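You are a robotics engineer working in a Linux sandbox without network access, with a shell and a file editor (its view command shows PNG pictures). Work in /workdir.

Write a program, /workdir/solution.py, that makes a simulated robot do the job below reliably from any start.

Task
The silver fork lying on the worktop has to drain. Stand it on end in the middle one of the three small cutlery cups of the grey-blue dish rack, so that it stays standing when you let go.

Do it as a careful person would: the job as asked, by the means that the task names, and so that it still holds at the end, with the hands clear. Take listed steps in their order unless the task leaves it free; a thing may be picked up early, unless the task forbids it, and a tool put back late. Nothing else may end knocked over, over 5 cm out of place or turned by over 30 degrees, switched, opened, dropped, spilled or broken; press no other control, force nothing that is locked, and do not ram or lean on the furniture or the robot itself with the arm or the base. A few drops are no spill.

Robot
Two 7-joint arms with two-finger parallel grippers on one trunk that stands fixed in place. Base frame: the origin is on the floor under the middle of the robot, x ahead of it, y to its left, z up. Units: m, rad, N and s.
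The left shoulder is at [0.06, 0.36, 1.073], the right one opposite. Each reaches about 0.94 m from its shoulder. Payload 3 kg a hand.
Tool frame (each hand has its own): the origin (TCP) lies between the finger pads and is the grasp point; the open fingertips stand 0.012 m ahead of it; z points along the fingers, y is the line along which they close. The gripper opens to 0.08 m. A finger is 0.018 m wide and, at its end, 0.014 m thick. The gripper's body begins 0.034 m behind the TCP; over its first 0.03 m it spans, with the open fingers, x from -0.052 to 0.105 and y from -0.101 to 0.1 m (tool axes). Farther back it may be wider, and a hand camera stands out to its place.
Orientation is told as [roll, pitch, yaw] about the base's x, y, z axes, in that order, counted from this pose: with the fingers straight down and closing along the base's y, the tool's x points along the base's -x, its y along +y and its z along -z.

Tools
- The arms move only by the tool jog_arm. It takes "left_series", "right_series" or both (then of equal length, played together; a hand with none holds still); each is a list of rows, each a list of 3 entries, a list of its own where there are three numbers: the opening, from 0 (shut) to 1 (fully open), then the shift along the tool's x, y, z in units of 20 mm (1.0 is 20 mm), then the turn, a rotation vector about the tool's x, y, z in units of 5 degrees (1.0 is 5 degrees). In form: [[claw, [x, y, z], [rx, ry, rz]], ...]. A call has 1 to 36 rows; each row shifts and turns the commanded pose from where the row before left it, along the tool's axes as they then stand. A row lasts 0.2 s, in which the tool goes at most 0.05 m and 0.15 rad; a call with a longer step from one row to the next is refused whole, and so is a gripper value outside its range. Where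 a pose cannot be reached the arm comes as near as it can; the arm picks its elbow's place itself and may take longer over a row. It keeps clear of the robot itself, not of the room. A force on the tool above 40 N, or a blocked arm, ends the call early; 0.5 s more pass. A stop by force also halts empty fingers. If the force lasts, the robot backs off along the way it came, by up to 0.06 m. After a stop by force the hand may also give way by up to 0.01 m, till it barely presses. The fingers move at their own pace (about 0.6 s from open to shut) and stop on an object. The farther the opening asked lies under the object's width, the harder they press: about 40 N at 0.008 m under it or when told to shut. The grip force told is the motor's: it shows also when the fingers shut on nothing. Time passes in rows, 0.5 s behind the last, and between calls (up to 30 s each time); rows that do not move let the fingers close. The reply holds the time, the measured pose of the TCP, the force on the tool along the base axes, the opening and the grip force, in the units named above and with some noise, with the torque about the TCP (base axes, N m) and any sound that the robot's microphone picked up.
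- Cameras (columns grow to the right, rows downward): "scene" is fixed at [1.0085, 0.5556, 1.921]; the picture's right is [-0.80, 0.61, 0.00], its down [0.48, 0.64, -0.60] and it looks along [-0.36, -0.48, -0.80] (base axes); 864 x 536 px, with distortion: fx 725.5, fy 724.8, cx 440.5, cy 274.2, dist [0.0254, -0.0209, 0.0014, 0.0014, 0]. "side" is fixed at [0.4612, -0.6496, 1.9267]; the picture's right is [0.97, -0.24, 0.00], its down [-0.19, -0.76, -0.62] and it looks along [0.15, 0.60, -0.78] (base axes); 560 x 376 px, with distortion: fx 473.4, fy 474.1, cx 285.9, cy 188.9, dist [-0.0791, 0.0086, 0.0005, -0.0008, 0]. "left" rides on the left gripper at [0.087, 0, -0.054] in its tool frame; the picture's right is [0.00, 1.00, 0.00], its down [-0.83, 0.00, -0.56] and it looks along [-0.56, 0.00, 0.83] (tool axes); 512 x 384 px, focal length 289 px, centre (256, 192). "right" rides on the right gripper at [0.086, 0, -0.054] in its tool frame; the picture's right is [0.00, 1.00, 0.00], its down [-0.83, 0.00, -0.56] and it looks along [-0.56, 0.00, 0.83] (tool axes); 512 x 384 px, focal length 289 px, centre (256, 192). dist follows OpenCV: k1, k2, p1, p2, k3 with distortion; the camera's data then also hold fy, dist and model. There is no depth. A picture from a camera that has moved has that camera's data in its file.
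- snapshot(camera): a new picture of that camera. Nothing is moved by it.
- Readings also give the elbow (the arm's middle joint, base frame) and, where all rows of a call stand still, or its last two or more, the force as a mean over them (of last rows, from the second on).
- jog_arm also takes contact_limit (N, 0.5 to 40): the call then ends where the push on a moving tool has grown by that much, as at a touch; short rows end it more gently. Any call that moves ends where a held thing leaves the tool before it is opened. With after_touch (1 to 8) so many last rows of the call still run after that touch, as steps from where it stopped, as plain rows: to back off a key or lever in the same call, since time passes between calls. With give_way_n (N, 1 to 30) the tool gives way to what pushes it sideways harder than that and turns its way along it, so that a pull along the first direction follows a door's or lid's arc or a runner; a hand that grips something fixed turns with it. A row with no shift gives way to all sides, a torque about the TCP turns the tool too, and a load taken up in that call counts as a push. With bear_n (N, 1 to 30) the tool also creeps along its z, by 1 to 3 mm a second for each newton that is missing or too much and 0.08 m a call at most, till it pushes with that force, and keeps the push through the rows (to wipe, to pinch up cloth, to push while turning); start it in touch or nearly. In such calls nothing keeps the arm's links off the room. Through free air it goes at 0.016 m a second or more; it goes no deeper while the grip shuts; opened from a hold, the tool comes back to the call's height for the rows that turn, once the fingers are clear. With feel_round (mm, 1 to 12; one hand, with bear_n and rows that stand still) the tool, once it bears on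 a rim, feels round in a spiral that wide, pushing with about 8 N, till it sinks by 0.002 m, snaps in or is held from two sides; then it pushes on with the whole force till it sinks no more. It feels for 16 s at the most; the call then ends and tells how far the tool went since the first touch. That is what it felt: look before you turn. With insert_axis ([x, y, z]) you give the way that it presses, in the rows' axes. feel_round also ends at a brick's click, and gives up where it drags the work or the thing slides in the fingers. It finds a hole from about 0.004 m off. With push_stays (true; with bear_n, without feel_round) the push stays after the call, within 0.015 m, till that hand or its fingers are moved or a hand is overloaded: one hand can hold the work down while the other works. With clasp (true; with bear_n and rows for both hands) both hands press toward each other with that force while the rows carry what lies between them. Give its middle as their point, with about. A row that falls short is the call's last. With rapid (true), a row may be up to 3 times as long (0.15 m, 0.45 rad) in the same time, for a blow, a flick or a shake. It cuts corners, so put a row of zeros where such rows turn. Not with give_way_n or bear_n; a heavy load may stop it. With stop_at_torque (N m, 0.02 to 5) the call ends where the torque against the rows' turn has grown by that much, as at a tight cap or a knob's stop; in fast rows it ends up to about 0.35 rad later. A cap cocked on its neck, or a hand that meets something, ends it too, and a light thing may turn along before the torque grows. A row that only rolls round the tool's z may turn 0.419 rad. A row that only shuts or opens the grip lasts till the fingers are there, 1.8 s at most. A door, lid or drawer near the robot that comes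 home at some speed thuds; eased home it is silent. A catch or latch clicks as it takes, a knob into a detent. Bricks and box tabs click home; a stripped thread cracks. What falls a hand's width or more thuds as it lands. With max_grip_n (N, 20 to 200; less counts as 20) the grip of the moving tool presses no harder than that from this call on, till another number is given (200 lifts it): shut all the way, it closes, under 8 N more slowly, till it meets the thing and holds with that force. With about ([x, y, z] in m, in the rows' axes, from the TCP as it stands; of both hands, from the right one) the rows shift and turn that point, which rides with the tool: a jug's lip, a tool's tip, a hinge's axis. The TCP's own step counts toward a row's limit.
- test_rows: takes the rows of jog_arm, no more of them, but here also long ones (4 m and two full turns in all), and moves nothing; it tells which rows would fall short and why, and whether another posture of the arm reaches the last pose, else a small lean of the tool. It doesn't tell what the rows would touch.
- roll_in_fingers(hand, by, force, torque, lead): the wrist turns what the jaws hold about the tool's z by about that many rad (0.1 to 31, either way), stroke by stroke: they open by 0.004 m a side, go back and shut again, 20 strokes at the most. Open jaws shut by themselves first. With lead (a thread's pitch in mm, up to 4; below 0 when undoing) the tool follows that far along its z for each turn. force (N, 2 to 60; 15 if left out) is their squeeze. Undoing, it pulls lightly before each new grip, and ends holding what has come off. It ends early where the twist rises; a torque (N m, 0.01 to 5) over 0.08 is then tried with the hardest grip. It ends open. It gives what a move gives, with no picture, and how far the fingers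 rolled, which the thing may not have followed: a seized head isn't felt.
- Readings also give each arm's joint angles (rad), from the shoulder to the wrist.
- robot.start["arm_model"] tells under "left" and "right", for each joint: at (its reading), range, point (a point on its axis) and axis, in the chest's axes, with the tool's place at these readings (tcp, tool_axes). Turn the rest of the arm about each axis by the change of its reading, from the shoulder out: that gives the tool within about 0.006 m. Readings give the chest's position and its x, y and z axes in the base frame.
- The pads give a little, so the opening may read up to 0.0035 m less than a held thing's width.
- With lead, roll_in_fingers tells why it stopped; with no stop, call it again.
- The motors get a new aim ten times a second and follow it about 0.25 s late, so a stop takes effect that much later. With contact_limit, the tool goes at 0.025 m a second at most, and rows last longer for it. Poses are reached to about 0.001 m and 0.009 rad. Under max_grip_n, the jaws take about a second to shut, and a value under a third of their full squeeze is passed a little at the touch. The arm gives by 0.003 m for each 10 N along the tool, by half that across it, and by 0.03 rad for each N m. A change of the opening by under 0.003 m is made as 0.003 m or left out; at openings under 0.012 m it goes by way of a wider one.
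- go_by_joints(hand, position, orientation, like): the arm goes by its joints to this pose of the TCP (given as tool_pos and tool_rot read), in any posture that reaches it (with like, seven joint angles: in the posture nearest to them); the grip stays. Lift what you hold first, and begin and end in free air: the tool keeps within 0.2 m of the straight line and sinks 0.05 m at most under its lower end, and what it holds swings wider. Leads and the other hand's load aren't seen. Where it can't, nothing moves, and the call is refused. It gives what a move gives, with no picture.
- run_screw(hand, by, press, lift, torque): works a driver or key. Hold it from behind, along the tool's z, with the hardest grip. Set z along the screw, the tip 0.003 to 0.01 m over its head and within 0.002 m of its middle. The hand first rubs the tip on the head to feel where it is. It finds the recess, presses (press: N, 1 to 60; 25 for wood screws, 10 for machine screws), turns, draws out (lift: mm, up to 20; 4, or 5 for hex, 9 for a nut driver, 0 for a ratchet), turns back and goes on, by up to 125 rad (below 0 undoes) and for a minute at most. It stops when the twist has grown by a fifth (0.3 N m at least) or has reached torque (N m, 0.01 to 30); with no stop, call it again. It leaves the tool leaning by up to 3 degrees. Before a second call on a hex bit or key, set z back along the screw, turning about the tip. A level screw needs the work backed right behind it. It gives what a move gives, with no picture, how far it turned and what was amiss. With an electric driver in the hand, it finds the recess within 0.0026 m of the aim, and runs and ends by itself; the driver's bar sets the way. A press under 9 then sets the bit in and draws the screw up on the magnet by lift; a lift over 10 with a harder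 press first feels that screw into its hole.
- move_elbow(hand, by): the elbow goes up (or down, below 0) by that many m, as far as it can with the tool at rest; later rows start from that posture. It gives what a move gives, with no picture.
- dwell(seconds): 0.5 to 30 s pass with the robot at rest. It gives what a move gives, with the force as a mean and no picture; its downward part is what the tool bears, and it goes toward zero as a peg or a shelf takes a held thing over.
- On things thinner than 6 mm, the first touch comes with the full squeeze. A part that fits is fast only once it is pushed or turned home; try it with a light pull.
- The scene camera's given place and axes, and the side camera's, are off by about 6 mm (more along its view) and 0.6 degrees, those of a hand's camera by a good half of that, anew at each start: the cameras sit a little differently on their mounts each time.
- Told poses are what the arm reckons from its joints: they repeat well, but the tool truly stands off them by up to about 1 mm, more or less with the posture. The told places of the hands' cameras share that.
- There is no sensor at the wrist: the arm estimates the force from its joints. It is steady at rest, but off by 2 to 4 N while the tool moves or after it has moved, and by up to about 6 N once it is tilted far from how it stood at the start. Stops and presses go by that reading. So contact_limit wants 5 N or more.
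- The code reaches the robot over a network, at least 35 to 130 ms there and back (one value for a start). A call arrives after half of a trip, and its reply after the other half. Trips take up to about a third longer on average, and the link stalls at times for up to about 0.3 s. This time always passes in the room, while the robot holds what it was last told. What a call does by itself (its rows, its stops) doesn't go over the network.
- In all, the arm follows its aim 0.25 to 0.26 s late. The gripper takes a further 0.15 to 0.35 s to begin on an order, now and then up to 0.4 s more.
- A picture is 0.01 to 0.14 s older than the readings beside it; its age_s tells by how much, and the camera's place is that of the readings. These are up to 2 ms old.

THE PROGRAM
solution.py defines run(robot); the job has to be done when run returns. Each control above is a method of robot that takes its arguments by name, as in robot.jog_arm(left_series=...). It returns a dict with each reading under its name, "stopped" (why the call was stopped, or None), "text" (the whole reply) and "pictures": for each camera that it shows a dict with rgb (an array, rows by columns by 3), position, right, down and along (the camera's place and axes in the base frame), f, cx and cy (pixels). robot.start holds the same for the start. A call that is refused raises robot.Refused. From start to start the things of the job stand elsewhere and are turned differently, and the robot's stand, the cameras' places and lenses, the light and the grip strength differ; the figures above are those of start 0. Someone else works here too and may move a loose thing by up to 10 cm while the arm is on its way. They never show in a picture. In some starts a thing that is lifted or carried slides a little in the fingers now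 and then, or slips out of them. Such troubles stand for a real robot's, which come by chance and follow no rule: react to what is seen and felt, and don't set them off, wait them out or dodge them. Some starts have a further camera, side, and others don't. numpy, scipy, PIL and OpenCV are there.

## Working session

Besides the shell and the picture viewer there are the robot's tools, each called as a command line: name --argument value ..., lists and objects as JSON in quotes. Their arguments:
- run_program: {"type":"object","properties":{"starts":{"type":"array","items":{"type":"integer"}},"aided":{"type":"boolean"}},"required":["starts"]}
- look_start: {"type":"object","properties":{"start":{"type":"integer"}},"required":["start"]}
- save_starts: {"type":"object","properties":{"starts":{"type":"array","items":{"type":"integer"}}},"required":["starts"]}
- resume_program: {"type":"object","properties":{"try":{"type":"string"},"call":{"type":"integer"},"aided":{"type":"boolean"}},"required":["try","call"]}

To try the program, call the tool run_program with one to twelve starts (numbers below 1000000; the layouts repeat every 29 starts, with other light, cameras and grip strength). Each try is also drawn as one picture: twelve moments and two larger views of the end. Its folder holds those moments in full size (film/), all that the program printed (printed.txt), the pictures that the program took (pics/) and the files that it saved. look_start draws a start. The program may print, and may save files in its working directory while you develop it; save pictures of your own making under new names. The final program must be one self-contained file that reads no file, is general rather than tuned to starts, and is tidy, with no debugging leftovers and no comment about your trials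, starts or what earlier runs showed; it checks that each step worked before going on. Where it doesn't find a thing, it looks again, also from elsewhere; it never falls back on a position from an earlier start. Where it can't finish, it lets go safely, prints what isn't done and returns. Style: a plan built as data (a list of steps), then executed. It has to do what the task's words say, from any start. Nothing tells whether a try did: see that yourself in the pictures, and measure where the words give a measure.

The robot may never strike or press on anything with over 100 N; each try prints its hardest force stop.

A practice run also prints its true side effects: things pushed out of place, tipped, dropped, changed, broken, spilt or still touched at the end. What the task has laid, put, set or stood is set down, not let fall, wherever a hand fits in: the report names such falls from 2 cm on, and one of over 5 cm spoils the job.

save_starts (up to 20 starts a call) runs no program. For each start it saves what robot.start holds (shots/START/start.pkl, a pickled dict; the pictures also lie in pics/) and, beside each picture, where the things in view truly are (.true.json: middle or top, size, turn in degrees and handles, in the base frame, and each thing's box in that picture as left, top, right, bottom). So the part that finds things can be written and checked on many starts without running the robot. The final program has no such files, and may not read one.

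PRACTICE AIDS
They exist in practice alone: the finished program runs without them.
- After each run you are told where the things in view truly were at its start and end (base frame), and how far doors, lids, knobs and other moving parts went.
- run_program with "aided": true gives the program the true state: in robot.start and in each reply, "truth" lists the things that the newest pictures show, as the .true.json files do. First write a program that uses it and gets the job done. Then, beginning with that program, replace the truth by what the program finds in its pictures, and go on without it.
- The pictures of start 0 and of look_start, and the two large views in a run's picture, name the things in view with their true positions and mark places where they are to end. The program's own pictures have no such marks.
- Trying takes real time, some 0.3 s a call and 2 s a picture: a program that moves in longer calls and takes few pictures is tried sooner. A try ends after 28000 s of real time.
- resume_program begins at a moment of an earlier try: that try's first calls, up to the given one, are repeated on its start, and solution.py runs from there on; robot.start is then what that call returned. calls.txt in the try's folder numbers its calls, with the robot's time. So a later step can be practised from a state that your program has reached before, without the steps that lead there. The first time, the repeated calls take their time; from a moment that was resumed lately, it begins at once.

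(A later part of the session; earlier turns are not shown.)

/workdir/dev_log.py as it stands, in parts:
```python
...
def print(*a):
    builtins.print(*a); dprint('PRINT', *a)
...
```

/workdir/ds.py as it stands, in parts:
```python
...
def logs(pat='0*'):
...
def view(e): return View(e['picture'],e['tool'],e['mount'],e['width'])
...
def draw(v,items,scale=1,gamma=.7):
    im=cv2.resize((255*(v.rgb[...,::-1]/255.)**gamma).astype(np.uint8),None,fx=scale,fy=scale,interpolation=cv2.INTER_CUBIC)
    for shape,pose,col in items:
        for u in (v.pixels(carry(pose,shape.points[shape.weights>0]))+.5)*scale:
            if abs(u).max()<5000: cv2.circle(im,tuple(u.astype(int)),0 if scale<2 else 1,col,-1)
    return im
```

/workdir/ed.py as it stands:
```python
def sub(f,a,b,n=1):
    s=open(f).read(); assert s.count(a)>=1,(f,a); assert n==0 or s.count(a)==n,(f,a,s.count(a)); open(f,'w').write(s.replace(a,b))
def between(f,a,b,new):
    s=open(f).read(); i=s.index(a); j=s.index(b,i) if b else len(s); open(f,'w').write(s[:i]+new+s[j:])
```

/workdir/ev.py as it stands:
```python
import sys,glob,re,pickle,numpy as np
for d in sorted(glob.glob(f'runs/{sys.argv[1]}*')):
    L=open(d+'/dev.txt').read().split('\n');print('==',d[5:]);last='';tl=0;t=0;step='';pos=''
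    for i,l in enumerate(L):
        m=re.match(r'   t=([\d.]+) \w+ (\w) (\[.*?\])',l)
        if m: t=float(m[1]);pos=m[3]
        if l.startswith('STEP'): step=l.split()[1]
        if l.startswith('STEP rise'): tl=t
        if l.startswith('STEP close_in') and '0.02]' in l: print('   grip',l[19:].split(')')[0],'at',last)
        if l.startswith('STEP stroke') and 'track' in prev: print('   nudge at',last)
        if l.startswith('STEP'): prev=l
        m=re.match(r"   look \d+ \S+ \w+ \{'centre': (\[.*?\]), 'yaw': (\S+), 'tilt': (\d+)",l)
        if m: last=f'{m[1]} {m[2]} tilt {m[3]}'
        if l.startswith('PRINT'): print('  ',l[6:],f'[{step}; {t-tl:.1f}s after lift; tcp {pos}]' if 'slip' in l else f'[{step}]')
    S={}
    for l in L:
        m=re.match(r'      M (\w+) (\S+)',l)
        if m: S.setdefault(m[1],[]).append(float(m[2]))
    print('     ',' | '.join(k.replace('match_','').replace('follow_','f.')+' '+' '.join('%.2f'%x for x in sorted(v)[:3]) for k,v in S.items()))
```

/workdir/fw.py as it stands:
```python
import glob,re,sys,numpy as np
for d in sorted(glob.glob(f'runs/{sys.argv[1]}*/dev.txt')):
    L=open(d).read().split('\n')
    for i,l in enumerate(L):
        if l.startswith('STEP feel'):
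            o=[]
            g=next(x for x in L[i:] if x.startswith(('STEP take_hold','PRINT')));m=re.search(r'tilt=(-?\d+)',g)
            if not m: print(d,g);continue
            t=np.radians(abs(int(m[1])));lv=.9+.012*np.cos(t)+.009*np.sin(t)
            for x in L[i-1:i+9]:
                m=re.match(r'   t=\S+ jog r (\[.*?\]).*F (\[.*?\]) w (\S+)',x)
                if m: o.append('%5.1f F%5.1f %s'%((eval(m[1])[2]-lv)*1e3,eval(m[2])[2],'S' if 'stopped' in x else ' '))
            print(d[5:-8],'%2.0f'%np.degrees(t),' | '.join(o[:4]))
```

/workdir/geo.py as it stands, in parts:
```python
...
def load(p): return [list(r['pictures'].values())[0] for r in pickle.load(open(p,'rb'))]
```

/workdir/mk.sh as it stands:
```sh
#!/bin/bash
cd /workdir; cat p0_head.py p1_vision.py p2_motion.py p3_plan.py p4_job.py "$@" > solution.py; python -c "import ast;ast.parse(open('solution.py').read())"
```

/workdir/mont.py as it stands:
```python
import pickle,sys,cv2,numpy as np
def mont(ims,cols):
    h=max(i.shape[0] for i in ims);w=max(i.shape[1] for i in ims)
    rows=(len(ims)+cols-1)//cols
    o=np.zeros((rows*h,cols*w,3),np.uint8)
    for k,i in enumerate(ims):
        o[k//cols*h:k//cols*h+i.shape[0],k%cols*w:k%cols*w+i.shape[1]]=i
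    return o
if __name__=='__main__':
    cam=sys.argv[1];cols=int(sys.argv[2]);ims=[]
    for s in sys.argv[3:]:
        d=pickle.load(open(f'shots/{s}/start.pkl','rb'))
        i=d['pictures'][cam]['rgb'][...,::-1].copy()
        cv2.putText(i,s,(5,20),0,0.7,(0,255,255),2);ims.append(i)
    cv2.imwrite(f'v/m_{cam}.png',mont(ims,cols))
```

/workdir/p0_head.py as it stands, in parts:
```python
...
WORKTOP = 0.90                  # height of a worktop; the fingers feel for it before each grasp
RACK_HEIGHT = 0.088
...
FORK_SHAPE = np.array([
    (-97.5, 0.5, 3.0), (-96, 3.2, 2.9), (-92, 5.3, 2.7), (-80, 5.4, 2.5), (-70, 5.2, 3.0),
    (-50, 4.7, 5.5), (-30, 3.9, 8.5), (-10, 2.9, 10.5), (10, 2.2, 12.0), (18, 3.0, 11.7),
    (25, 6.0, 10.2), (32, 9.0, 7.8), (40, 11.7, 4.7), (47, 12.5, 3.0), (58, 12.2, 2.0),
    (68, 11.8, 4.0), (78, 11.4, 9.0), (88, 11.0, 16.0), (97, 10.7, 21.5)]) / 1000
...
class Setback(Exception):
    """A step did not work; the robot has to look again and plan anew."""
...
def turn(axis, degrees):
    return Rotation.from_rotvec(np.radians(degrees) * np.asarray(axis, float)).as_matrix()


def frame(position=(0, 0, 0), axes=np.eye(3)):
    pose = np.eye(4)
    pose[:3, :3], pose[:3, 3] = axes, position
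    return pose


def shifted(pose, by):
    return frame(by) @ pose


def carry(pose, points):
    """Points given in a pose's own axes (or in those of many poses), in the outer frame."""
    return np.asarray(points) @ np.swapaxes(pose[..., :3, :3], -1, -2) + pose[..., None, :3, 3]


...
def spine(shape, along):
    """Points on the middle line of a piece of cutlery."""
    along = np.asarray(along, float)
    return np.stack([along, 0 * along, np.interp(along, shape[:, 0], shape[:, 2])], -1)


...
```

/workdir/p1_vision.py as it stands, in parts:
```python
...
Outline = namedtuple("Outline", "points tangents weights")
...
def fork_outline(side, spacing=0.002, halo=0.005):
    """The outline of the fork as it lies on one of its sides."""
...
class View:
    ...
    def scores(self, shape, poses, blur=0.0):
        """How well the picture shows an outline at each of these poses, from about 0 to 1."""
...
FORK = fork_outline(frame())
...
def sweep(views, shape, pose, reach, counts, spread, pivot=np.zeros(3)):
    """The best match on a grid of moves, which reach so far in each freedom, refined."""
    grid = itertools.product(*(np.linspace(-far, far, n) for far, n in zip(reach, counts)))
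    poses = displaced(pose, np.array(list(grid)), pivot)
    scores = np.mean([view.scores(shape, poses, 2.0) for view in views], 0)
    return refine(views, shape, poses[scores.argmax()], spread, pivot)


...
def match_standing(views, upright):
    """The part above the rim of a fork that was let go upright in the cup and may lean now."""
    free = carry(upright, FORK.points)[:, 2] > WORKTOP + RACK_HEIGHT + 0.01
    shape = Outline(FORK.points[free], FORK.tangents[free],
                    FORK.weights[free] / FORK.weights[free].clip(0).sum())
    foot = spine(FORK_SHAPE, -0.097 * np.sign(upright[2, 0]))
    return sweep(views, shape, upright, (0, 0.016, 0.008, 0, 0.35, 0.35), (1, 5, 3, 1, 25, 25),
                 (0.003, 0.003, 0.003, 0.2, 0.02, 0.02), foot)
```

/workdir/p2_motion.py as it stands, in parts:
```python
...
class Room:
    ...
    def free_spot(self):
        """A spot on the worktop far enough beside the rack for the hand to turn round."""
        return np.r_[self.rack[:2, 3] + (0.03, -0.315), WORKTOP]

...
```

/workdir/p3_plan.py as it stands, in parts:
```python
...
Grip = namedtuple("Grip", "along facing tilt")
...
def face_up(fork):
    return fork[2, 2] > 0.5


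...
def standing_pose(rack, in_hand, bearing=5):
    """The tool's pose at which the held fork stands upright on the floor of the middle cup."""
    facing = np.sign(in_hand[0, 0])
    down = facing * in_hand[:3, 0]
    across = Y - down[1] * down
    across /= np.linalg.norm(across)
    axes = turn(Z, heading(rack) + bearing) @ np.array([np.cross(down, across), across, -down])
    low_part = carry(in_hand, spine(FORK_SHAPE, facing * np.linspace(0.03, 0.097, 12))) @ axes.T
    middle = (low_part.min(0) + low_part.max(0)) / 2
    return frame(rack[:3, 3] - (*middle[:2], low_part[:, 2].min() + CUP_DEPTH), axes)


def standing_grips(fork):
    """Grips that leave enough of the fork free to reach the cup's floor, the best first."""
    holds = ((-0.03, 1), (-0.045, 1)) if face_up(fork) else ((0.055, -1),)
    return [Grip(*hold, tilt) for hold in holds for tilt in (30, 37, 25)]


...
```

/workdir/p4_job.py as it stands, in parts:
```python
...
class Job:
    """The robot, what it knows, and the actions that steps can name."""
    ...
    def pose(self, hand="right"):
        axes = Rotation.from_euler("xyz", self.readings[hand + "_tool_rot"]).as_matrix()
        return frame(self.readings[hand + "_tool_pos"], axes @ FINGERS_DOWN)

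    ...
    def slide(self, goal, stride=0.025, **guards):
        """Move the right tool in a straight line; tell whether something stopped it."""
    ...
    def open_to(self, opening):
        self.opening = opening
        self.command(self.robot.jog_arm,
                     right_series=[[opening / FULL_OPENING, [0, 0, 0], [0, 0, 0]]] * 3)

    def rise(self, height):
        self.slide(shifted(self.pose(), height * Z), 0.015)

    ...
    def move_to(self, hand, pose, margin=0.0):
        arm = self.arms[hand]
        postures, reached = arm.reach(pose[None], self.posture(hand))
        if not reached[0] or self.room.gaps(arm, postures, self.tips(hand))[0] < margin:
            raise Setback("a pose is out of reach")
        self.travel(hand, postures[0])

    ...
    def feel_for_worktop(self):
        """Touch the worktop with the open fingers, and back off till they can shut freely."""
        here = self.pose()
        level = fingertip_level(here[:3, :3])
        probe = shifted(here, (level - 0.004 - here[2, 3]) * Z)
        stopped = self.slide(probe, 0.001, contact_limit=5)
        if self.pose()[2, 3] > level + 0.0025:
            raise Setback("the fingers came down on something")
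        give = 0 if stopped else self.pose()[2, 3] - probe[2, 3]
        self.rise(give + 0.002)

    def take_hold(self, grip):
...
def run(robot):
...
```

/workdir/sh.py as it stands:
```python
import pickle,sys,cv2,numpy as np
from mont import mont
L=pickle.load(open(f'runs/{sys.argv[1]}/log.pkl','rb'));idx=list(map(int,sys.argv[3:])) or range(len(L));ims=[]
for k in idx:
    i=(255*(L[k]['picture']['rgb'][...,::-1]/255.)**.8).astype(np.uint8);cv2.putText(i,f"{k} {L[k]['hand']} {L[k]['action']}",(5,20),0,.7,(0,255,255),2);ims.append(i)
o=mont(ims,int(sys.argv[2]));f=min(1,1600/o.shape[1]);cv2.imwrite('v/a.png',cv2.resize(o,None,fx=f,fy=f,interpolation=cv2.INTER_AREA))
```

```bash
cd /workdir && mkdir -p bak/v1 && cp p?_*.py bak/v1/ && cat > e91.py <<'EOF'
from ed import sub
sub('p3_plan.py', '''    holds = ((-0.03, 1), (-0.045, 1)) if face_up(fork) else ((0.055, -1),)
    return [Grip(*hold, tilt) for hold in holds for tilt in (30, 37, 25)]
''', '''    places = (-0.03, -0.045) if face_up(fork) else (-0.06, -0.048)
    return [Grip(along, 1, tilt) for along in places for tilt in (30, 37, 25)]
''')
sub('p4_job.py', '''        self.rise(give + 0.002)
''', '''        self.rise(give + (0.002 if face_up(self.room.fork) else 0.0007))
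''')
EOF
python e91.py && cat > dev_flip2.py <<'EOF'


_cc = Job.carry_to_cup
def _cc2(self):
    if not face_up(self.room.fork): return _cc(self)
    S = standing_pose(self.room.rack, self.in_hand)
    S = frame(axes=turn(Y, -22)) @ S
    tip = carry(S @ self.in_hand, spine(FORK_SHAPE, [0.097]))[0]
    S = shifted(S, self.room.free_spot() + (0.09, 0, 0.004) - tip)
    self.move_to('right', shifted(S, 0.03 * Z)); self.slide(S, 0.005)
    self.in_hand = None; self.open_to(0.06); self.slide(self.pose() @ frame(-0.05 * Z))
    raise Setback('flipped on purpose')
Job.carry_to_cup = _cc2
ROUNDS = 7
EOF
./mk.sh dev_log.py dev_flip2.py
```

```text
(no output)
```

run_program --starts '[115,116,120,129]' --aided true

```text
start 115: the program ran to its end; ended at 186 s after 101 calls; force stops 0; side effects: none; picture: runs/024_start115/film.png
truly, at the start (base frame, m): fork middle [0.664, -0.124, 0.911], turned 89.0 degrees; second cutlery cup top [0.698, 0.176, 0.903], turned -90.0 degrees; waste knob middle [0.699, 0.501, 0.91], turned to 70.0 degrees (shut 0.0, open 70.0); spoon middle [0.72, -0.3, 0.909], turned 0.0 degrees; dish rack middle [0.904, 0.181, 0.943], turned -90.0 degrees
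truly, at the end (base frame, m): fork middle [0.679, 0.177, 0.997], turned 4.0 degrees; waste knob middle [0.699, 0.501, 0.91], turned to 70.0 degrees (shut 0.0, open 70.0); dish rack middle [0.904, 0.181, 0.943], turned -90.0 degrees
truly, parts that move: waste knob turns from 0 (shut) to 70 (open) degrees: 70 at the start, 70 to 70 on the way, 70 at the end; right pan cupboard door turns from 0 (shut) to 88 (open) degrees: 0 at the start, 0 to 0 on the way, 0 at the end
Setback: flipped on purpose.
The fork stands in the middle cup.

start 116: the program ran to its end; ended at 211 s after 119 calls; force stops 0; side effects: none; picture: runs/024_start116/film.png
truly, at the start (base frame, m): fork middle [0.714, -0.128, 0.911], turned 91.0 degrees; second cutlery cup top [0.748, 0.176, 0.903], turned -90.0 degrees; waste knob middle [0.749, 0.501, 0.91], turned to 70.0 degrees (shut 0.0, open 70.0); dish rack middle [0.954, 0.181, 0.943], turned -90.0 degrees; spoon middle [0.77, -0.3, 0.909], turned 0.0 degrees
truly, at the end (base frame, m): fork middle [0.729, 0.175, 0.996], turned 2.0 degrees; second cutlery cup top [0.748, 0.176, 0.903], turned -90.0 degrees; dish rack middle [0.954, 0.181, 0.943], turned -90.0 degrees
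truly, parts that move: waste knob turns from 0 (shut) to 70 (open) degrees: 70 at the start, 70 to 70 on the way, 70 at the end; toaster lever slides from 0 (shut) to 56 (open) mm: -0 at the start, -0 to -0 on the way, -0 at the end; browning dial turns from 0 (shut) to 240 (open) degrees: 60 at the start, 60 to 60 on the way, 60 at the end; right pan cupboard door turns from 0 (shut) to 88 (open) degrees: 0 at the start, 0 to 0 on the way, 0 at the end
Setback: the fork slipped out of the fingers.
Setback: flipped on purpose.
The fork stands in the middle cup.

start 120: the program ran to its end; ended at 242 s after 133 calls; force stops 0; side effects: none; picture: runs/024_start120/film.png
truly, at the start (base frame, m): fork middle [0.704, -0.139, 0.911], turned 103.0 degrees; second cutlery cup top [0.698, 0.176, 0.903], turned -90.0 degrees; spoon middle [0.72, -0.3, 0.909], turned 0.0 degrees; waste knob middle [0.699, 0.501, 0.91], turned to 70.0 degrees (shut 0.0, open 70.0)
truly, at the end (base frame, m): fork middle [0.679, 0.176, 0.996], turned 3.0 degrees; second cutlery cup top [0.698, 0.176, 0.903], turned -90.0 degrees; waste knob middle [0.699, 0.501, 0.91], turned to 70.0 degrees (shut 0.0, open 70.0); dish rack middle [0.904, 0.181, 0.943], turned -90.0 degrees
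truly, parts that move: waste knob turns from 0 (shut) to 70 (open) degrees: 70 at the start, 70 to 70 on the way, 70 at the end; toaster lever slides from 0 (shut) to 56 (open) mm: -0 at the start, -0 to -0 on the way, -0 at the end; right pan cupboard door turns from 0 (shut) to 88 (open) degrees: 0 at the start, 0 to 0 on the way, 0 at the end
Setback: the fork is no longer where it lay.
Setback: flipped on purpose.
The fork stands in the middle cup.

start 129: the program ran to its end; ended at 176 s after 101 calls; force stops 0; side effects: none; picture: runs/024_start129/film.png
truly, at the start (base frame, m): fork middle [0.732, -0.185, 0.911], turned 12.0 degrees; second cutlery cup top [0.698, 0.176, 0.903], turned -90.0 degrees; dish rack middle [0.904, 0.181, 0.943], turned -90.0 degrees; spoon middle [0.72, -0.3, 0.909], turned 0.0 degrees; waste knob middle [0.699, 0.501, 0.91], turned to 70.0 degrees (shut 0.0, open 70.0)
truly, at the end (base frame, m): fork middle [0.678, 0.178, 0.996], turned 0.0 degrees; second cutlery cup top [0.698, 0.176, 0.903], turned -90.0 degrees; dish rack middle [0.904, 0.181, 0.943], turned -90.0 degrees
truly, parts that move: waste knob turns from 0 (shut) to 70 (open) degrees: 70 at the start, 70 to 70 on the way, 70 at the end; toaster lever slides from 0 (shut) to 56 (open) mm: -0 at the start, -0 to -0 on the way, -0 at the end; browning dial turns from 0 (shut) to 240 (open) degrees: 60 at the start, 60 to 60 on the way, 60 at the end; right pan cupboard door turns from 0 (shut) to 88 (open) degrees: 0 at the start, 0 to 0 on the way, 0 at the end
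Setback: flipped on purpose.
The fork stands in the middle cup.
```

```bash
cd /workdir && python ev.py 024; python fw.py 024; for d in runs/024*; do grep -E "follow_held|take_hold" $d/dev.txt | cut -c1-140 | tail -6; done
```

```text
== 024_start115
   grip (along=-0.03, facing=1, tilt=30 at [0.664, -0.124, 0.911] 89.0 tilt 0
   Setback: flipped on purpose. [carry_to_cup]
   grip (along=0.055, facing=1, tilt=15 at [0.747, -0.077, 0.902] -34.0 tilt 175
   grip (along=-0.06, facing=1, tilt=30 at [0.718, -0.151, 0.902] -53.0 tilt 175
   The fork stands in the middle cup. [check_standing]
      rack 0.79 | toaster 0.86 | fork 0.38 0.41 0.46 | spoon 0.57 0.58 0.58 | f.lying 0.77 0.77 0.77 | f.held 0.72 0.87 0.90 | f.rack 0.62 0.62 0.63 | standing 0.57
== 024_start116
   grip (along=-0.03, facing=1, tilt=30 at [0.714, -0.128, 0.911] 91.0 tilt 0
   Setback: the fork slipped out of the fingers. [carry_to_cup; 4.9s after lift; tcp [0.7149, -0.1538, 1.0072]]
   grip (along=-0.03, facing=1, tilt=30 at [0.722, -0.156, 0.911] 125.0 tilt 0
   Setback: flipped on purpose. [carry_to_cup]
   grip (along=0.04, facing=1, tilt=30 at [0.841, -0.082, 0.902] -40.0 tilt 175
   grip (along=-0.06, facing=1, tilt=30 at [0.769, -0.152, 0.902] -40.0 tilt 175
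   The fork stands in the middle cup. [check_standing]
      rack 0.78 | toaster 0.77 | fork 0.44 0.45 0.54 | spoon 0.56 0.56 0.58 | f.lying 0.76 0.77 0.77 | f.held 0.66 0.81 0.84 | f.rack 0.57 0.57 0.57 | standing 0.48
== 024_start120
   grip (along=-0.03, facing=1, tilt=30 at [0.704, -0.139, 0.911] 103.0 tilt 0
   Setback: the fork is no longer where it lay. [close_in]
   grip (along=-0.02, facing=-1, tilt=15 at [0.789, -0.118, 0.911] 85.0 tilt 0
   grip (along=-0.03, facing=1, tilt=30 at [0.716, -0.124, 0.911] 86.0 tilt 0
   Setback: flipped on purpose. [carry_to_cup]
   grip (along=0.055, facing=1, tilt=15 at [0.746, -0.079, 0.902] -33.0 tilt 175
   grip (along=-0.06, facing=1, tilt=30 at [0.716, -0.153, 0.902] -52.0 tilt 175
   The fork stands in the middle cup. [check_standing]
      rack 0.74 | toaster 0.88 | fork 0.49 0.51 0.55 | spoon 0.61 0.61 0.61 | f.lying 0.01 0.75 0.76 | f.rack 0.56 0.57 0.57 | f.held 0.80 0.82 0.88 | standing 0.48
== 024_start129
   grip (along=-0.03, facing=1, tilt=30 at [0.732, -0.185, 0.911] 12.0 tilt 0
   Setback: flipped on purpose. [carry_to_cup]
   grip (along=0.055, facing=1, tilt=15 at [0.748, -0.081, 0.902] -34.0 tilt 175
   grip (along=-0.06, facing=1, tilt=30 at [0.717, -0.155, 0.902] -53.0 tilt 175
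   The fork stands in the middle cup. [check_standing]
      rack 0.80 | toaster 0.88 | fork 0.41 0.42 0.44 | spoon 0.59 0.61 0.62 | f.lying 0.76 0.78 0.79 | f.held 0.74 0.86 0.88 | f.rack 0.64 0.65 0.65 | standing 0.64
024_start115 30   6.1 F  0.5   |  -0.2 F  0.8 S |   1.9 F  0.0   |   1.7 F  0.1  
024_start115 15   7.4 F  0.9   |  -0.2 F  1.3 S |   1.1 F  0.6   |   0.8 F  0.1  
024_start115 30   6.0 F -0.7   |  -0.2 F  0.3 S |  -0.2 F  0.0   |   0.8 F -0.4  
024_start116 30   5.9 F  0.3   |   0.2 F  1.2 S |   2.1 F -0.2   |   2.1 F -0.1  
024_start116 30   6.2 F -0.7   |   0.4 F -0.6 S |   2.4 F -2.0   |   2.1 F -2.0  
024_start116 30   6.1 F  0.4   |   0.3 F  1.0 S |   0.3 F  0.7   |   1.0 F  0.1  
024_start116 30   5.7 F  1.7   |   0.1 F  2.1 S |   0.1 F  1.6   |   0.6 F  1.0  
024_start120 15   6.8 F  3.0   |   0.2 F  3.4 S |   2.8 F  1.4   |   2.3 F  1.4  
024_start120 30   6.4 F -1.2   |   0.3 F -0.8 S |   2.2 F -2.1   |   2.2 F -2.0  
024_start120 15   6.2 F  1.6   |   0.3 F  1.0 S |   0.3 F  0.6   |   1.7 F  2.1  
024_start120 30   6.2 F  2.5   |   0.1 F  3.2 S |   0.1 F  2.9   |   1.3 F  1.8  
024_start129 30   5.8 F  0.4   |   0.5 F -0.9 S |   2.8 F -0.7   |   2.7 F -0.7  
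024_start129 15   6.6 F  1.9   |   0.6 F  1.9 S |   0.6 F  1.6   |   1.3 F  0.1  
024_start129 30   6.3 F  0.2   |   0.4 F  2.4 S |   1.4 F  1.1   |   1.3 F  0.8  
      M follow_held 0.91 [0.6635, -0.1257, 0.9366] 89.1  moved 1.5 mm 0.8 deg share 0.56
STEP take_hold [Grip(along=0.055, facing=1, tilt=15)]
      M follow_held 0.87 [0.7452, -0.0773, 0.9466] -33.9  moved 1.0 mm 1.5 deg share 0.53
STEP take_hold [Grip(along=-0.06, facing=1, tilt=30)]
      M follow_held 0.90 [0.7177, -0.1531, 0.9451] -52.5  moved 2.3 mm 1.9 deg share 0.38
      M follow_held 0.72 [0.6849, 0.1761, 1.1109] -170.8  moved 2.5 mm 2.1 deg share 0.38
      M follow_held 0.86 [0.7211, -0.1558, 0.936] 125.7  moved 1.2 mm 0.5 deg share 0.55
STEP take_hold [Grip(along=0.04, facing=1, tilt=30)]
      M follow_held 0.84 [0.8397, -0.0812, 0.9481] -39.6  moved 0.5 mm 0.5 deg share 0.58
STEP take_hold [Grip(along=-0.06, facing=1, tilt=30)]
      M follow_held 0.81 [0.769, -0.1522, 0.9447] -39.9  moved 3.7 mm 3.1 deg share 0.39
      M follow_held 0.66 [0.7368, 0.1759, 1.1147] -86.2  moved 4.4 mm 0.4 deg share 0.38
      M follow_held 0.90 [0.7152, -0.1242, 0.9354] 86.0  moved 0.6 mm 0.6 deg share 0.46
STEP take_hold [Grip(along=0.055, facing=1, tilt=15)]
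      M follow_held 0.88 [0.7448, -0.0791, 0.9464] -32.5  moved 1.5 mm 0.7 deg share 0.51
STEP take_hold [Grip(along=-0.06, facing=1, tilt=30)]
      M follow_held 0.89 [0.716, -0.1528, 0.9476] -51.8  moved 0.7 mm 0.9 deg share 0.32
      M follow_held 0.82 [0.6788, 0.1764, 1.1115] -169.5  moved 5.5 mm 3.6 deg share 0.31
      M follow_held 0.88 [0.7315, -0.1847, 0.9359] 12.4  moved 1.0 mm 0.6 deg share 0.54
STEP take_hold [Grip(along=0.055, facing=1, tilt=15)]
      M follow_held 0.86 [0.7459, -0.0802, 0.9468] -34.2  moved 0.8 mm 0.9 deg share 0.51
STEP take_hold [Grip(along=-0.06, facing=1, tilt=30)]
      M follow_held 0.91 [0.7165, -0.1553, 0.9452] -53.0  moved 2.9 mm 1.9 deg share 0.36
      M follow_held 0.74 [0.6832, 0.1756, 1.1116] -2.4  moved 1.2 mm 1.2 deg share 0.36
```

```bash
cd /workdir && python - <<'EOF'
import pickle,subprocess
L=pickle.load(open('runs/024_start115/log.pkl','rb'))
n=len(L)
subprocess.run(['python','sh.py','024_start115','3']+[str(k) for k in range(n-6,n)])
EOF
```

```text
(no output)
```

View /workdir/v/a.png

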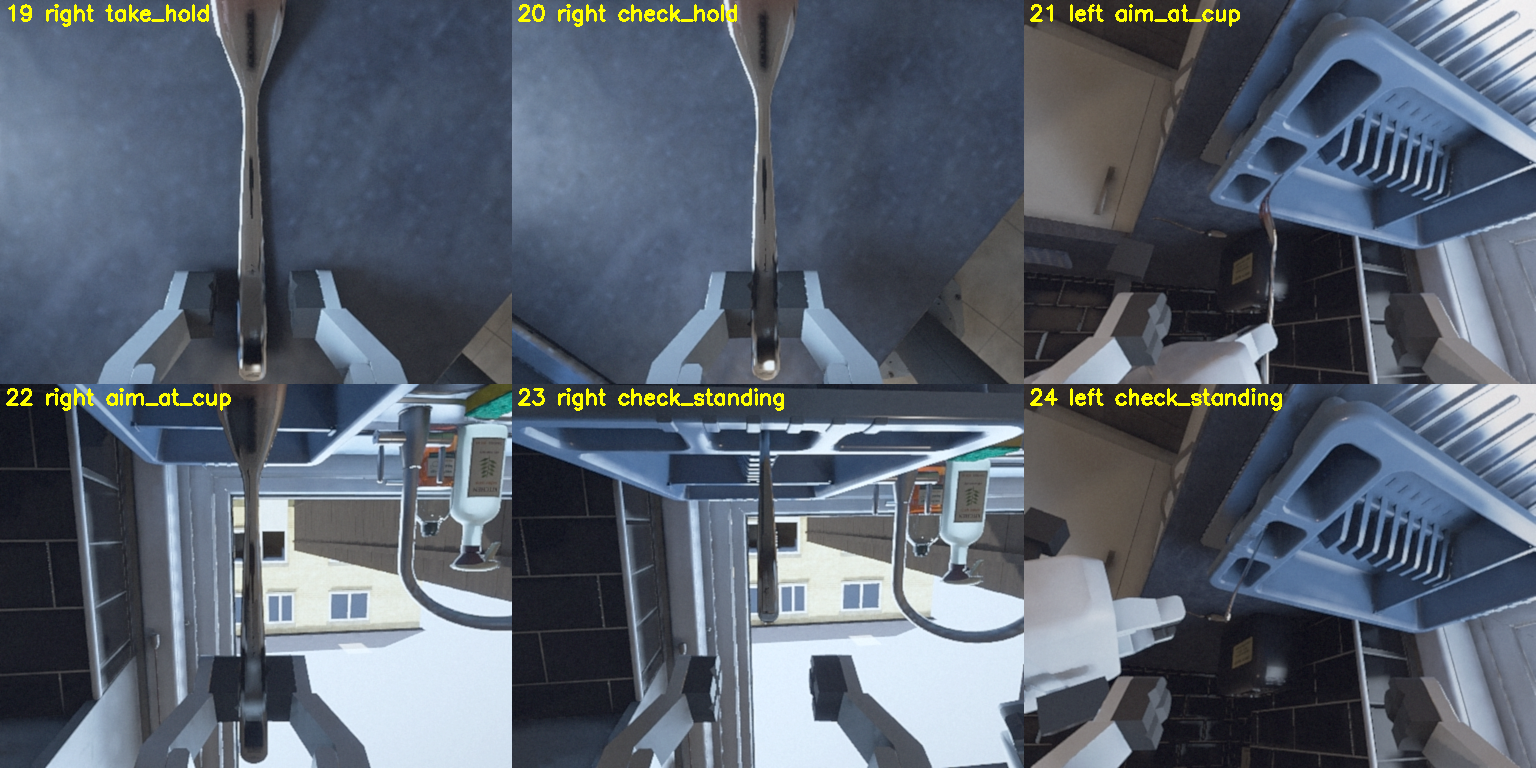

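```bash
cd /workdir && cat base.py | head -40; echo ----; cat t16.py; echo ----; cat lay.py | head -30; grep -l match_standing t*.py
```

```text
import numpy as np, pickle, cv2
from scipy.spatial.transform import Rotation as Rot
DOWN=np.diag([-1.,1.,-1.])
def rpy(r): return Rot.from_euler('xyz',r).as_matrix()@DOWN
def to_rpy(R): return Rot.from_matrix(R@DOWN).as_euler('xyz')
def pose(s,h): return np.array(s[h+'_tool_pos']),rpy(s[h+'_tool_rot'])
def rows(p0,R0,p1,R1,claw,step=.04,turn=.13,n=None):
    rv=Rot.from_matrix(R0.T@R1).as_rotvec()
    if n is None: n=max(1,int(np.ceil(max(np.linalg.norm(p1-p0)/step,np.linalg.norm(rv)/turn))))
    out=[];R=R0
    for i in range(n):
        out.append([claw,(R.T@(p1-p0)/n/.02).tolist(),(rv/n/np.radians(5)).tolist()])
        R=R@Rot.from_rotvec(rv/n).as_matrix()
    return out
class B:
    def __init__(s,robot): s.r=robot;s.s=robot.start;s.claw={'left':1.,'right':1.};s.log=[]
    def move(s,h,p,R,claw=None,step=.04,turn=.13,**kw):
        if claw is not None: s.claw[h]=claw
        rs=rows(*pose(s.s,h),np.array(p,float),R,s.claw[h],step,turn)
        for i in range(0,len(rs),36):
            s.s=s.r.jog_arm(**{h+'_series':rs[i:i+36]},**kw)
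        q,Q=pose(s.s,h)
        print('move',h,np.round(p,3),'err',np.round(q-p,4),np.round(Rot.from_matrix(Q@R.T).as_rotvec(),3),s.s['stopped'],s.s[h+'_joint angles'],s.s[h+'_wrist_force'],s.s[h+'_gripper_width'],list(s.s.get('pictures',{})))
        return s.s
    def snap(s,c,tag=''):
        r=s.r.snapshot(camera=c);r['tag']=tag;s.log.append(r);return r['pictures'][c]
    def save(s): pickle.dump(s.log,open('log.pkl','wb'))
----
exec(open('t7.py').read().split("if __name__")[0])
for fn in sys.argv[1:]:
  for s,f,yaw in pickle.load(open(fn,'rb')):
    d=pickle.load(open(f'shots/{s}/start.pkl','rb'));T=truth(s);c=cup(T);room=mkroom(c,f,yaw);arm=Arm(d,'right')
    txt='';t=time.time()
    for k in range(5):
        try: p=handling_plan(arm,room)
        except Setback: txt+=' NONE (%d draws)'%len(helpful_draws(room));break
        if p[2].action=='press_on':
            w=p[3].arguments[0];txt+=f' draw{p[2].arguments}{(w[:2]*100).round()}';room.fork=shifted(room.fork,w)
        else: txt+=' '+('direct' if p[-1].action=='check_standing' else 'shift');break
    print(s,c[:2],(f-c)[:2].round(3)*100,round(yaw),txt,'%.1fs'%(time.time()-t))
----
import pickle,json,glob,os,numpy as np
def truth(s):
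    T={}
    for f in glob.glob(f'/workdir/shots/{s}/pics/*.true.json'):
        for x in json.load(open(f))['things']: T[x['name']]=x
    return T
def cup(T):
    if 'second cutlery cup' in T: return np.array(T['second cutlery cup']['top'])
    k=T['waste knob']['centre']; return np.array([k[0]-.001,k[1]-.325,.903])
if __name__=='__main__':
    import cv2
    im=np.full((900,1000,3),255,np.uint8)
    P=lambda x,y:(int(250-y*1000),int(600-x*1000))
    cv2.rectangle(im,P(-.0385,-.1525),P(.45,.1625),(200,100,0),2)
    cv2.rectangle(im,P(.156,-.659),P(.312,-.383),(0,0,0),2)
    cv2.line(im,P(-.072,-.476),P(.116,-.476),(0,150,0),4)
    for s in range(29):
        T=truth(s);c=cup(T);f=T['fork'];r=np.array(f['centre'])-c
        print(s,c[:2],r[:2].round(3),f['yaw'])
        d=np.array([np.cos(np.radians(f['yaw'])),np.sin(np.radians(f['yaw']))])*.0975
        cv2.line(im,P(*(r[:2]-d)),P(*(r[:2]+d)),(100,100,100),1);cv2.circle(im,P(*(r[:2]+d)),4,(0,0,255),-1);cv2.putText(im,str(s),P(*r[:2]),0,.4,(255,0,0))
    cv2.imwrite('v/lay.png',im)
t11.py
t23.py
```

```bash
cd /workdir && cat t23.py; echo ---; sed -n 1,25p t7.py; echo ---; cat t12.py
```

```text
from ds import *
for n,L in logs('0[12]*'):
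    for k,e in enumerate(L):
        if e['action']=='check_standing' and e['hand']=='right' and k+1<len(L):
            a=next(x for x in L[k::-1] if x['action']=='aim_at_cup' and x['upright'] is not None);U=a['upright'];vs=[view(e),view(L[k+1])]
            print(n,'%.2f'%U[2,0],' '.join('%.2f'%match_standing(vs,shifted(U,dy*Y)).score for dy in (0,-.09,.09)))
---
import pickle,time,sys
exec(''.join(open(f).read() for f in ('p0_head.py','p1_vision.py','p2_motion.py','p3_plan.py')))
from lay import truth,cup
np.set_printoptions(precision=2,suppress=True,linewidth=200)
def mkroom(c,f,yaw):
    room=Room();room.rack=frame(c+[0,0,.085]);room.toaster=frame(c*[1,1,0]+[.152,-.4465,1.005]);room.spoon=frame(c*[1,1,0]+[.022,-.476,.9])
    room.fork=frame((*f[:2],.9),turn(Z,yaw));return room
if __name__=='__main__':
  for s in range(29):
    d=pickle.load(open(f'shots/{s}/start.pkl','rb'));T=truth(s);c=cup(T);t=time.time()
    arm=Arm(d,'right');room=mkroom(c,T['fork']['centre'],T['fork']['yaw'])
    p=standing_plan(arm,room);k='direct'
    if p is None: p=shifting_plan(arm,room);k='shift'
    if p is None: print(s,'NONE',time.time()-t);continue
    g=p[2].arguments[0];q=p[1].arguments[1];gap=room_for_grips(arm,room,[(room.fork,g)])[0]
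    txt=''
    if k=='direct':
        ih=np.linalg.inv(grasp_pose(room.fork,g))@room.fork;S=standing_pose(room.rack,ih);H=shifted(S,.11*Z)
        q0=arm.solve(shifted(grasp_pose(room.fork,g),LIFT*Z),q[None])[0][0]
        qh,ok=arm.reach(H[None],q0);qs,ok2=arm.solve(S,qh,40);tips=np.vstack([finger_balls(.01),fork_balls(ih)])
        r=find_route(arm,room,q0,qh[0],tips)
        txt=f'{qh[0]} {qs[0]-qh[0]} {ok} {ok2} gap {room.gaps(arm,qs,finger_balls(.03))*1e3} legs {None if r is None else len(r)}'
    else:
        P=arm.forward(p[8].arguments[1][None])[0][0];ih=held_pose(room.fork,g);F=P@ih;txt=f'to {F[:2,3]-c[:2]} {heading(F):.0f}'
    print(s,T['fork']['yaw'],k,tuple(g),gap*1e3,q,txt,'%.1fs'%(time.time()-t))
---
import sys
exec(open('t7.py').read().split("if __name__")[0])
rng=np.random.default_rng(int(sys.argv[1]));im=np.full((900,1000,3),255,np.uint8)
P=lambda x,y:(int(100-y*1400),int(600-x*1400))
cv2.rectangle(im,P(-.0385,-.1525),P(.45,.1625),(200,100,0),2);cv2.rectangle(im,P(.156,-.659),P(.312,-.383),(0,0,0),2);cv2.line(im,P(-.072,-.476),P(.116,-.476),(0,150,0),4);cv2.line(im,P(-.1,.1),P(-.1,-.7),(0,0,0),1)
cnt={};N=0;bad=[]
while N<int(sys.argv[2]):
    s=rng.integers(29);d=pickle.load(open(f'shots/{s}/start.pkl','rb'));T=truth(s);c=cup(T)
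    a=rng.uniform(0,6.28);f=np.array(T['fork']['centre'])+rng.uniform(.03,.1)*np.array([np.cos(a),np.sin(a),0]);yaw=T['fork']['yaw']+rng.uniform(-12,12)
    room=mkroom(c,f,yaw);arm=Arm(d,'right')
    if clearance(fork_balls(room.fork),room.things())<.005 or f[0]-c[0]<-.075: continue
    N+=1;k='direct';p=standing_plan(arm,room)
    if p is None: k='shift';p=shifting_plan(arm,room)
    if p is None and True: k='nudge';p=drawing_plan(arm,room)
    if p is None: k='none'
    if k in('none','nudge'): bad.append((int(s),f,yaw))
    cnt[k]=cnt.get(k,0)+1
    e=carry(room.fork,[[-.097,0,0],[.097,0,0]])[:,:2]-c[:2];col={'direct':(210,210,210),'shift':(200,230,180),'none':(0,0,255),'nudge':(255,0,255)}[k]
    cv2.line(im,P(*e[0]),P(*e[1]),col,1+(k in('none','nudge')));cv2.circle(im,P(*e[1]),4,col,-1)
print(cnt);cv2.imwrite(f'v/cov{sys.argv[1]}.png',im);pickle.dump(bad,open(f'v/bad{sys.argv[1]}.pkl','wb'))
```

```bash
cd /workdir && cat ds.py && cat > e92.py <<'EOF'
from ed import sub
sub('p3_plan.py', '''    facing = np.sign(in_hand[0, 0])
    down = facing * in_hand[:3, 0]
''', '''    down = in_hand[:3, 0]
''')
sub('p3_plan.py', 'spine(FORK_SHAPE, facing * np.linspace(0.03, 0.097, 12))', 'spine(FORK_SHAPE, np.linspace(0.03, 0.097, 12))')
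sub('p3_plan.py', '''"""The tool's pose at which the held fork stands upright on the floor of the middle cup."""''', '''"""The tool's pose at which the held fork stands on its tines in the middle cup."""''')
sub('p3_plan.py', '(-0.06, -0.048)', '(-0.045, -0.06)')
sub('p1_vision.py', '''    foot = spine(FORK_SHAPE, -0.097 * np.sign(upright[2, 0]))
    return sweep(views, shape, upright, (0, 0.016, 0.008, 0, 0.35, 0.35), (1, 5, 3, 1, 25, 25),
                 (0.003, 0.003, 0.003, 0.2, 0.02, 0.02), foot)
''', '''    return sweep(views, shape, upright, (0, 0.02, 0.012, 0, 0.42, 0.56), (1, 5, 3, 1, 29, 39),
                 (0.003, 0.003, 0.003, 0.2, 0.02, 0.02), spine(FORK_SHAPE, 0.097))
''')
EOF
python e92.py && cat > t25.py <<'EOF'
from ds import *
import time
for n,L in logs(sys.argv[1]):
    for k,e in enumerate(L):
        if e['action']=='check_standing' and e['hand']=='right' and k+1<len(L):
            a=next(x for x in L[k::-1] if x['action']=='aim_at_cup' and x['upright'] is not None);U=a['upright'];vs=[view(e),view(L[k+1])]
            if U[2,0]>0: continue
            t=time.time();m=match_standing(vs,U);t=time.time()-t
            free = carry(U, FORK.points)[:, 2] > WORKTOP + RACK_HEIGHT + 0.01
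            shape = Outline(FORK.points[free], FORK.tangents[free],FORK.weights[free] / FORK.weights[free].clip(0).sum())
            print(n,'%.2f'%U[0,2],'%.2f'%m.score,['%.2f'%v.scores(shape,m.pose[None])[0] for v in vs],'single',['%.2f'%match_standing([v],U).score for v in vs],'lean %.0f'%np.degrees(np.arccos(-m.pose[2,0])),'null',' '.join('%.2f'%match_standing(vs,shifted(U,dy*Y)).score for dy in (-.09,.09)),'%.1fs'%t,flush=True)
EOF
(python t25.py '024*'; python t25.py '020*') > o1.txt 2>&1 & cd /workdir; sleep 1; python t25.py '022*' > o2.txt 2>&1; wait; cat o1.txt o2.txt
```

```text
import pickle,glob,time,sys
exec(''.join(open(f).read() for f in ('p0_head.py','p1_vision.py','p2_motion.py','p3_plan.py')))
np.set_printoptions(precision=1,suppress=True,linewidth=200)
from mont import mont
def logs(pat='0*'):
    for f in sorted(glob.glob(f'runs/{pat}/log.pkl')):
        if int(f[5:8])>=8:
            L=pickle.load(open(f,'rb'))
            if L and 'mount' not in L[0]:
                import json
                M={}
                for h in HANDS:
                    j=json.load(open(f.replace('log.pkl',f'pics/000_{h}.json')));j['rgb']=cv2.imread(f.replace('log.pkl',f'pics/000_{h}.png'))[...,::-1].copy()
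                    M[h]=j
                s=int(f.split('start')[1].split('/')[0]);d=pickle.load(open(f'shots/{s}/start.pkl','rb'))
                M={h:camera_mount(d['pictures'][h],frame(d[h+'_tool_pos'],Rotation.from_euler('xyz',d[h+'_tool_rot']).as_matrix()@FINGERS_DOWN)) for h in HANDS}
                for e in L: e['mount']=M[e['hand']]
                pickle.dump(L,open(f,'wb'))
            yield f.split('/')[1],L
def view(e): return View(e['picture'],e['tool'],e['mount'],e['width'])
def thing(e,n): return next((t for t in e['truth'] if t['name']==n),None)
def tfork(e):
    f=thing(e,'fork');return None if f is None else frame((*f['centre'][:2],.9),turn(Z,f['yaw']))
def surveys(pat='0*'):
    for n,L in logs(pat):
        k=0
        while k<len(L):
            if L[k]['action']=='survey':
                j=k
                while j<len(L) and L[j]['action']=='survey': j+=1
                yield n,k,L[k:j];k=j
            else: k+=1
def err(p,t):
    d=np.linalg.inv(t)@p;return np.r_[d[:2,3]*1e3,heading(d)]
def draw(v,items,scale=1,gamma=.7):
    im=cv2.resize((255*(v.rgb[...,::-1]/255.)**gamma).astype(np.uint8),None,fx=scale,fy=scale,interpolation=cv2.INTER_CUBIC)
    for shape,pose,col in items:
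        for u in (v.pixels(carry(pose,shape.points[shape.weights>0]))+.5)*scale:
            if abs(u).max()<5000: cv2.circle(im,tuple(u.astype(int)),0 if scale<2 else 1,col,-1)
    return im
024_start115 1.00 0.57 ['0.67', '0.47'] single ['0.73', '0.50'] lean 13 null 0.37 0.29 2.5s
024_start116 0.99 0.48 ['0.60', '0.36'] single ['0.59', '0.42'] lean 13 null 0.28 0.31 2.1s
024_start120 1.00 0.49 ['0.65', '0.33'] single ['0.56', '0.42'] lean 12 null 0.32 0.30 1.7s
024_start129 1.00 0.64 ['0.74', '0.54'] single ['0.78', '0.41'] lean 13 null 0.32 0.29 2.0s
020_start100 -1.00 0.75 ['0.66', '0.84'] single ['0.65', '0.85'] lean 14 null 0.18 0.31 1.6s
020_start101 -1.00 0.76 ['0.72', '0.81'] single ['0.76', '0.77'] lean 13 null 0.32 0.46 1.5s
020_start102 -1.00 0.74 ['0.68', '0.80'] single ['0.65', '0.81'] lean 14 null 0.32 0.29 1.7s
020_start103 -1.00 0.76 ['0.78', '0.73'] single ['0.80', '0.77'] lean 14 null 0.34 0.35 1.8s
020_start104 -1.00 0.74 ['0.67', '0.81'] single ['0.72', '0.83'] lean 14 null 0.31 0.34 2.1s
020_start105 -1.00 0.76 ['0.75', '0.77'] single ['0.74', '0.84'] lean 14 null 0.21 0.40 2.8s
020_start106 -1.00 0.78 ['0.73', '0.84'] single ['0.72', '0.87'] lean 14 null 0.21 0.41 2.2s
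020_start107 -0.99 0.66 ['0.58', '0.74'] single ['0.71', '0.79'] lean 13 null 0.38 0.30 2.2s
020_start108 -1.00 0.55 ['0.28', '0.83'] single ['0.49', '0.85'] lean 11 null 0.23 0.33 2.1s
020_start109 -1.00 0.78 ['0.74', '0.81'] single ['0.75', '0.83'] lean 15 null 0.34 0.35 1.9s
020_start110 -1.00 0.76 ['0.72', '0.80'] single ['0.74', '0.85'] lean 13 null 0.32 0.35 2.0s
020_start111 -1.00 0.77 ['0.69', '0.84'] single ['0.71', '0.86'] lean 14 null 0.31 0.38 2.0s
022_start112 -1.00 0.75 ['0.67', '0.84'] single ['0.69', '0.85'] lean 14 null 0.32 0.32 2.1s
022_start113 -1.00 0.72 ['0.72', '0.73'] single ['0.76', '0.73'] lean 15 null 0.28 0.28 1.7s
022_start114 -0.99 0.66 ['0.58', '0.74'] single ['0.67', '0.80'] lean 13 null 0.31 0.34 2.0s
022_start115 -1.00 0.76 ['0.75', '0.77'] single ['0.76', '0.79'] lean 13 null 0.34 0.29 2.1s
022_start116 -1.00 0.59 ['0.45', '0.72'] single ['0.51', '0.76'] lean 14 null 0.15 0.35 1.5s
022_start117 -1.00 0.66 ['0.70', '0.63'] single ['0.75', '0.68'] lean 16 null 0.28 0.24 1.7s
022_start118 -1.00 0.81 ['0.76', '0.86'] single ['0.78', '0.87'] lean 14 null 0.31 0.31 1.9s
022_start119 -1.00 0.76 ['0.69', '0.82'] single ['0.73', '0.86'] lean 13 null 0.24 0.35 2.3s
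022_start120 -1.00 0.68 ['0.64', '0.71'] single ['0.67', '0.71'] lean 14 null 0.23 0.35 2.3s
022_start121 -0.99 0.70 ['0.72', '0.69'] single ['0.75', '0.72'] lean 14 null 0.20 0.36 2.2s
022_start122 -1.00 0.73 ['0.66', '0.80'] single ['0.70', '0.80'] lean 14 null 0.27 0.41 2.8s
022_start123 -0.99 0.71 ['0.70', '0.73'] single ['0.65', '0.77'] lean 14 null 0.34 0.26 1.8s
```

```bash
cd /workdir && cat > t26.py <<'EOF'
from ds import *
import time
F0=FORK
for n,L in logs(sys.argv[1]):
    for k,e in enumerate(L):
        if e['action']=='check_standing' and e['hand']=='right' and k+1<len(L):
            a=next(x for x in L[k::-1] if x['action']=='aim_at_cup' and x['upright'] is not None);U=a['upright'];vs=[view(e),view(L[k+1])]
            o=[]
            for h in (.008,.012):
                FORK=fork_outline(frame(),0.002,h)
                o.append('%.2f null '%match_standing(vs,U).score+' '.join('%.2f'%match_standing(vs,shifted(U,dy*Y)).score for dy in (-.09,.09)))
            print(n,' | '.join(o),flush=True)
EOF
python t26.py '024*' > o1.txt 2>&1 & cd /workdir; python t26.py '020_start10[1578]' > o2.txt 2>&1; wait; cat o1.txt o2.txt
```

```text
024_start115 0.57 null 0.37 0.29 | 0.57 null 0.37 0.29
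024_start116 0.48 null 0.28 0.31 | 0.48 null 0.28 0.31
024_start120 0.49 null 0.32 0.30 | 0.49 null 0.32 0.30
024_start129 0.64 null 0.32 0.29 | 0.64 null 0.32 0.29
020_start101 0.76 null 0.32 0.46 | 0.76 null 0.32 0.46
020_start105 0.76 null 0.21 0.40 | 0.76 null 0.21 0.40
020_start107 0.66 null 0.38 0.30 | 0.66 null 0.38 0.30
020_start108 0.55 null 0.23 0.33 | 0.55 null 0.23 0.33
```

```bash
cd /workdir && sed -i 's/^F0=FORK/import ds/; s/  FORK=fork_outline/  ds.FORK=fork_outline/' t26.py; python t26.py '024*' > o1.txt 2>&1 & cd /workdir; sleep 1; python t26.py '020_start10[1578]' > o2.txt 2>&1; wait; cat o1.txt o2.txt
cat > t27.py <<'EOF'
from ds import *
ims=[]
for n,L in logs('024*'):
    for k,e in enumerate(L):
        if e['action']=='check_standing' and e['hand']=='right' and k+1<len(L):
            a=next(x for x in L[k::-1] if x['action']=='aim_at_cup' and x['upright'] is not None);U=a['upright'];vs=[view(e),view(L[k+1])]
            m=match_standing(vs,U)
            ims.append(np.hstack([draw(vs[1],[],3)[380:800,500:860],draw(vs[1],[(FORK,m.pose,(0,0,255))],3)[380:800,500:860]]))
cv2.imwrite('v/a.png',mont(ims,2))
EOF
python t27.py
```

```text
024_start115 0.57 null 0.33 0.32 | 0.60 null 0.36 0.33
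024_start116 0.54 null 0.27 0.31 | 0.54 null 0.31 0.31
024_start120 0.56 null 0.27 0.33 | 0.53 null 0.26 0.33
024_start129 0.67 null 0.32 0.35 | 0.69 null 0.33 0.32
020_start101 0.72 null 0.26 0.47 | 0.68 null 0.24 0.49
020_start105 0.78 null 0.23 0.38 | 0.72 null 0.27 0.39
020_start107 0.65 null 0.33 0.37 | 0.74 null 0.34 0.35
020_start108 0.70 null 0.26 0.43 | 0.80 null 0.27 0.41
```

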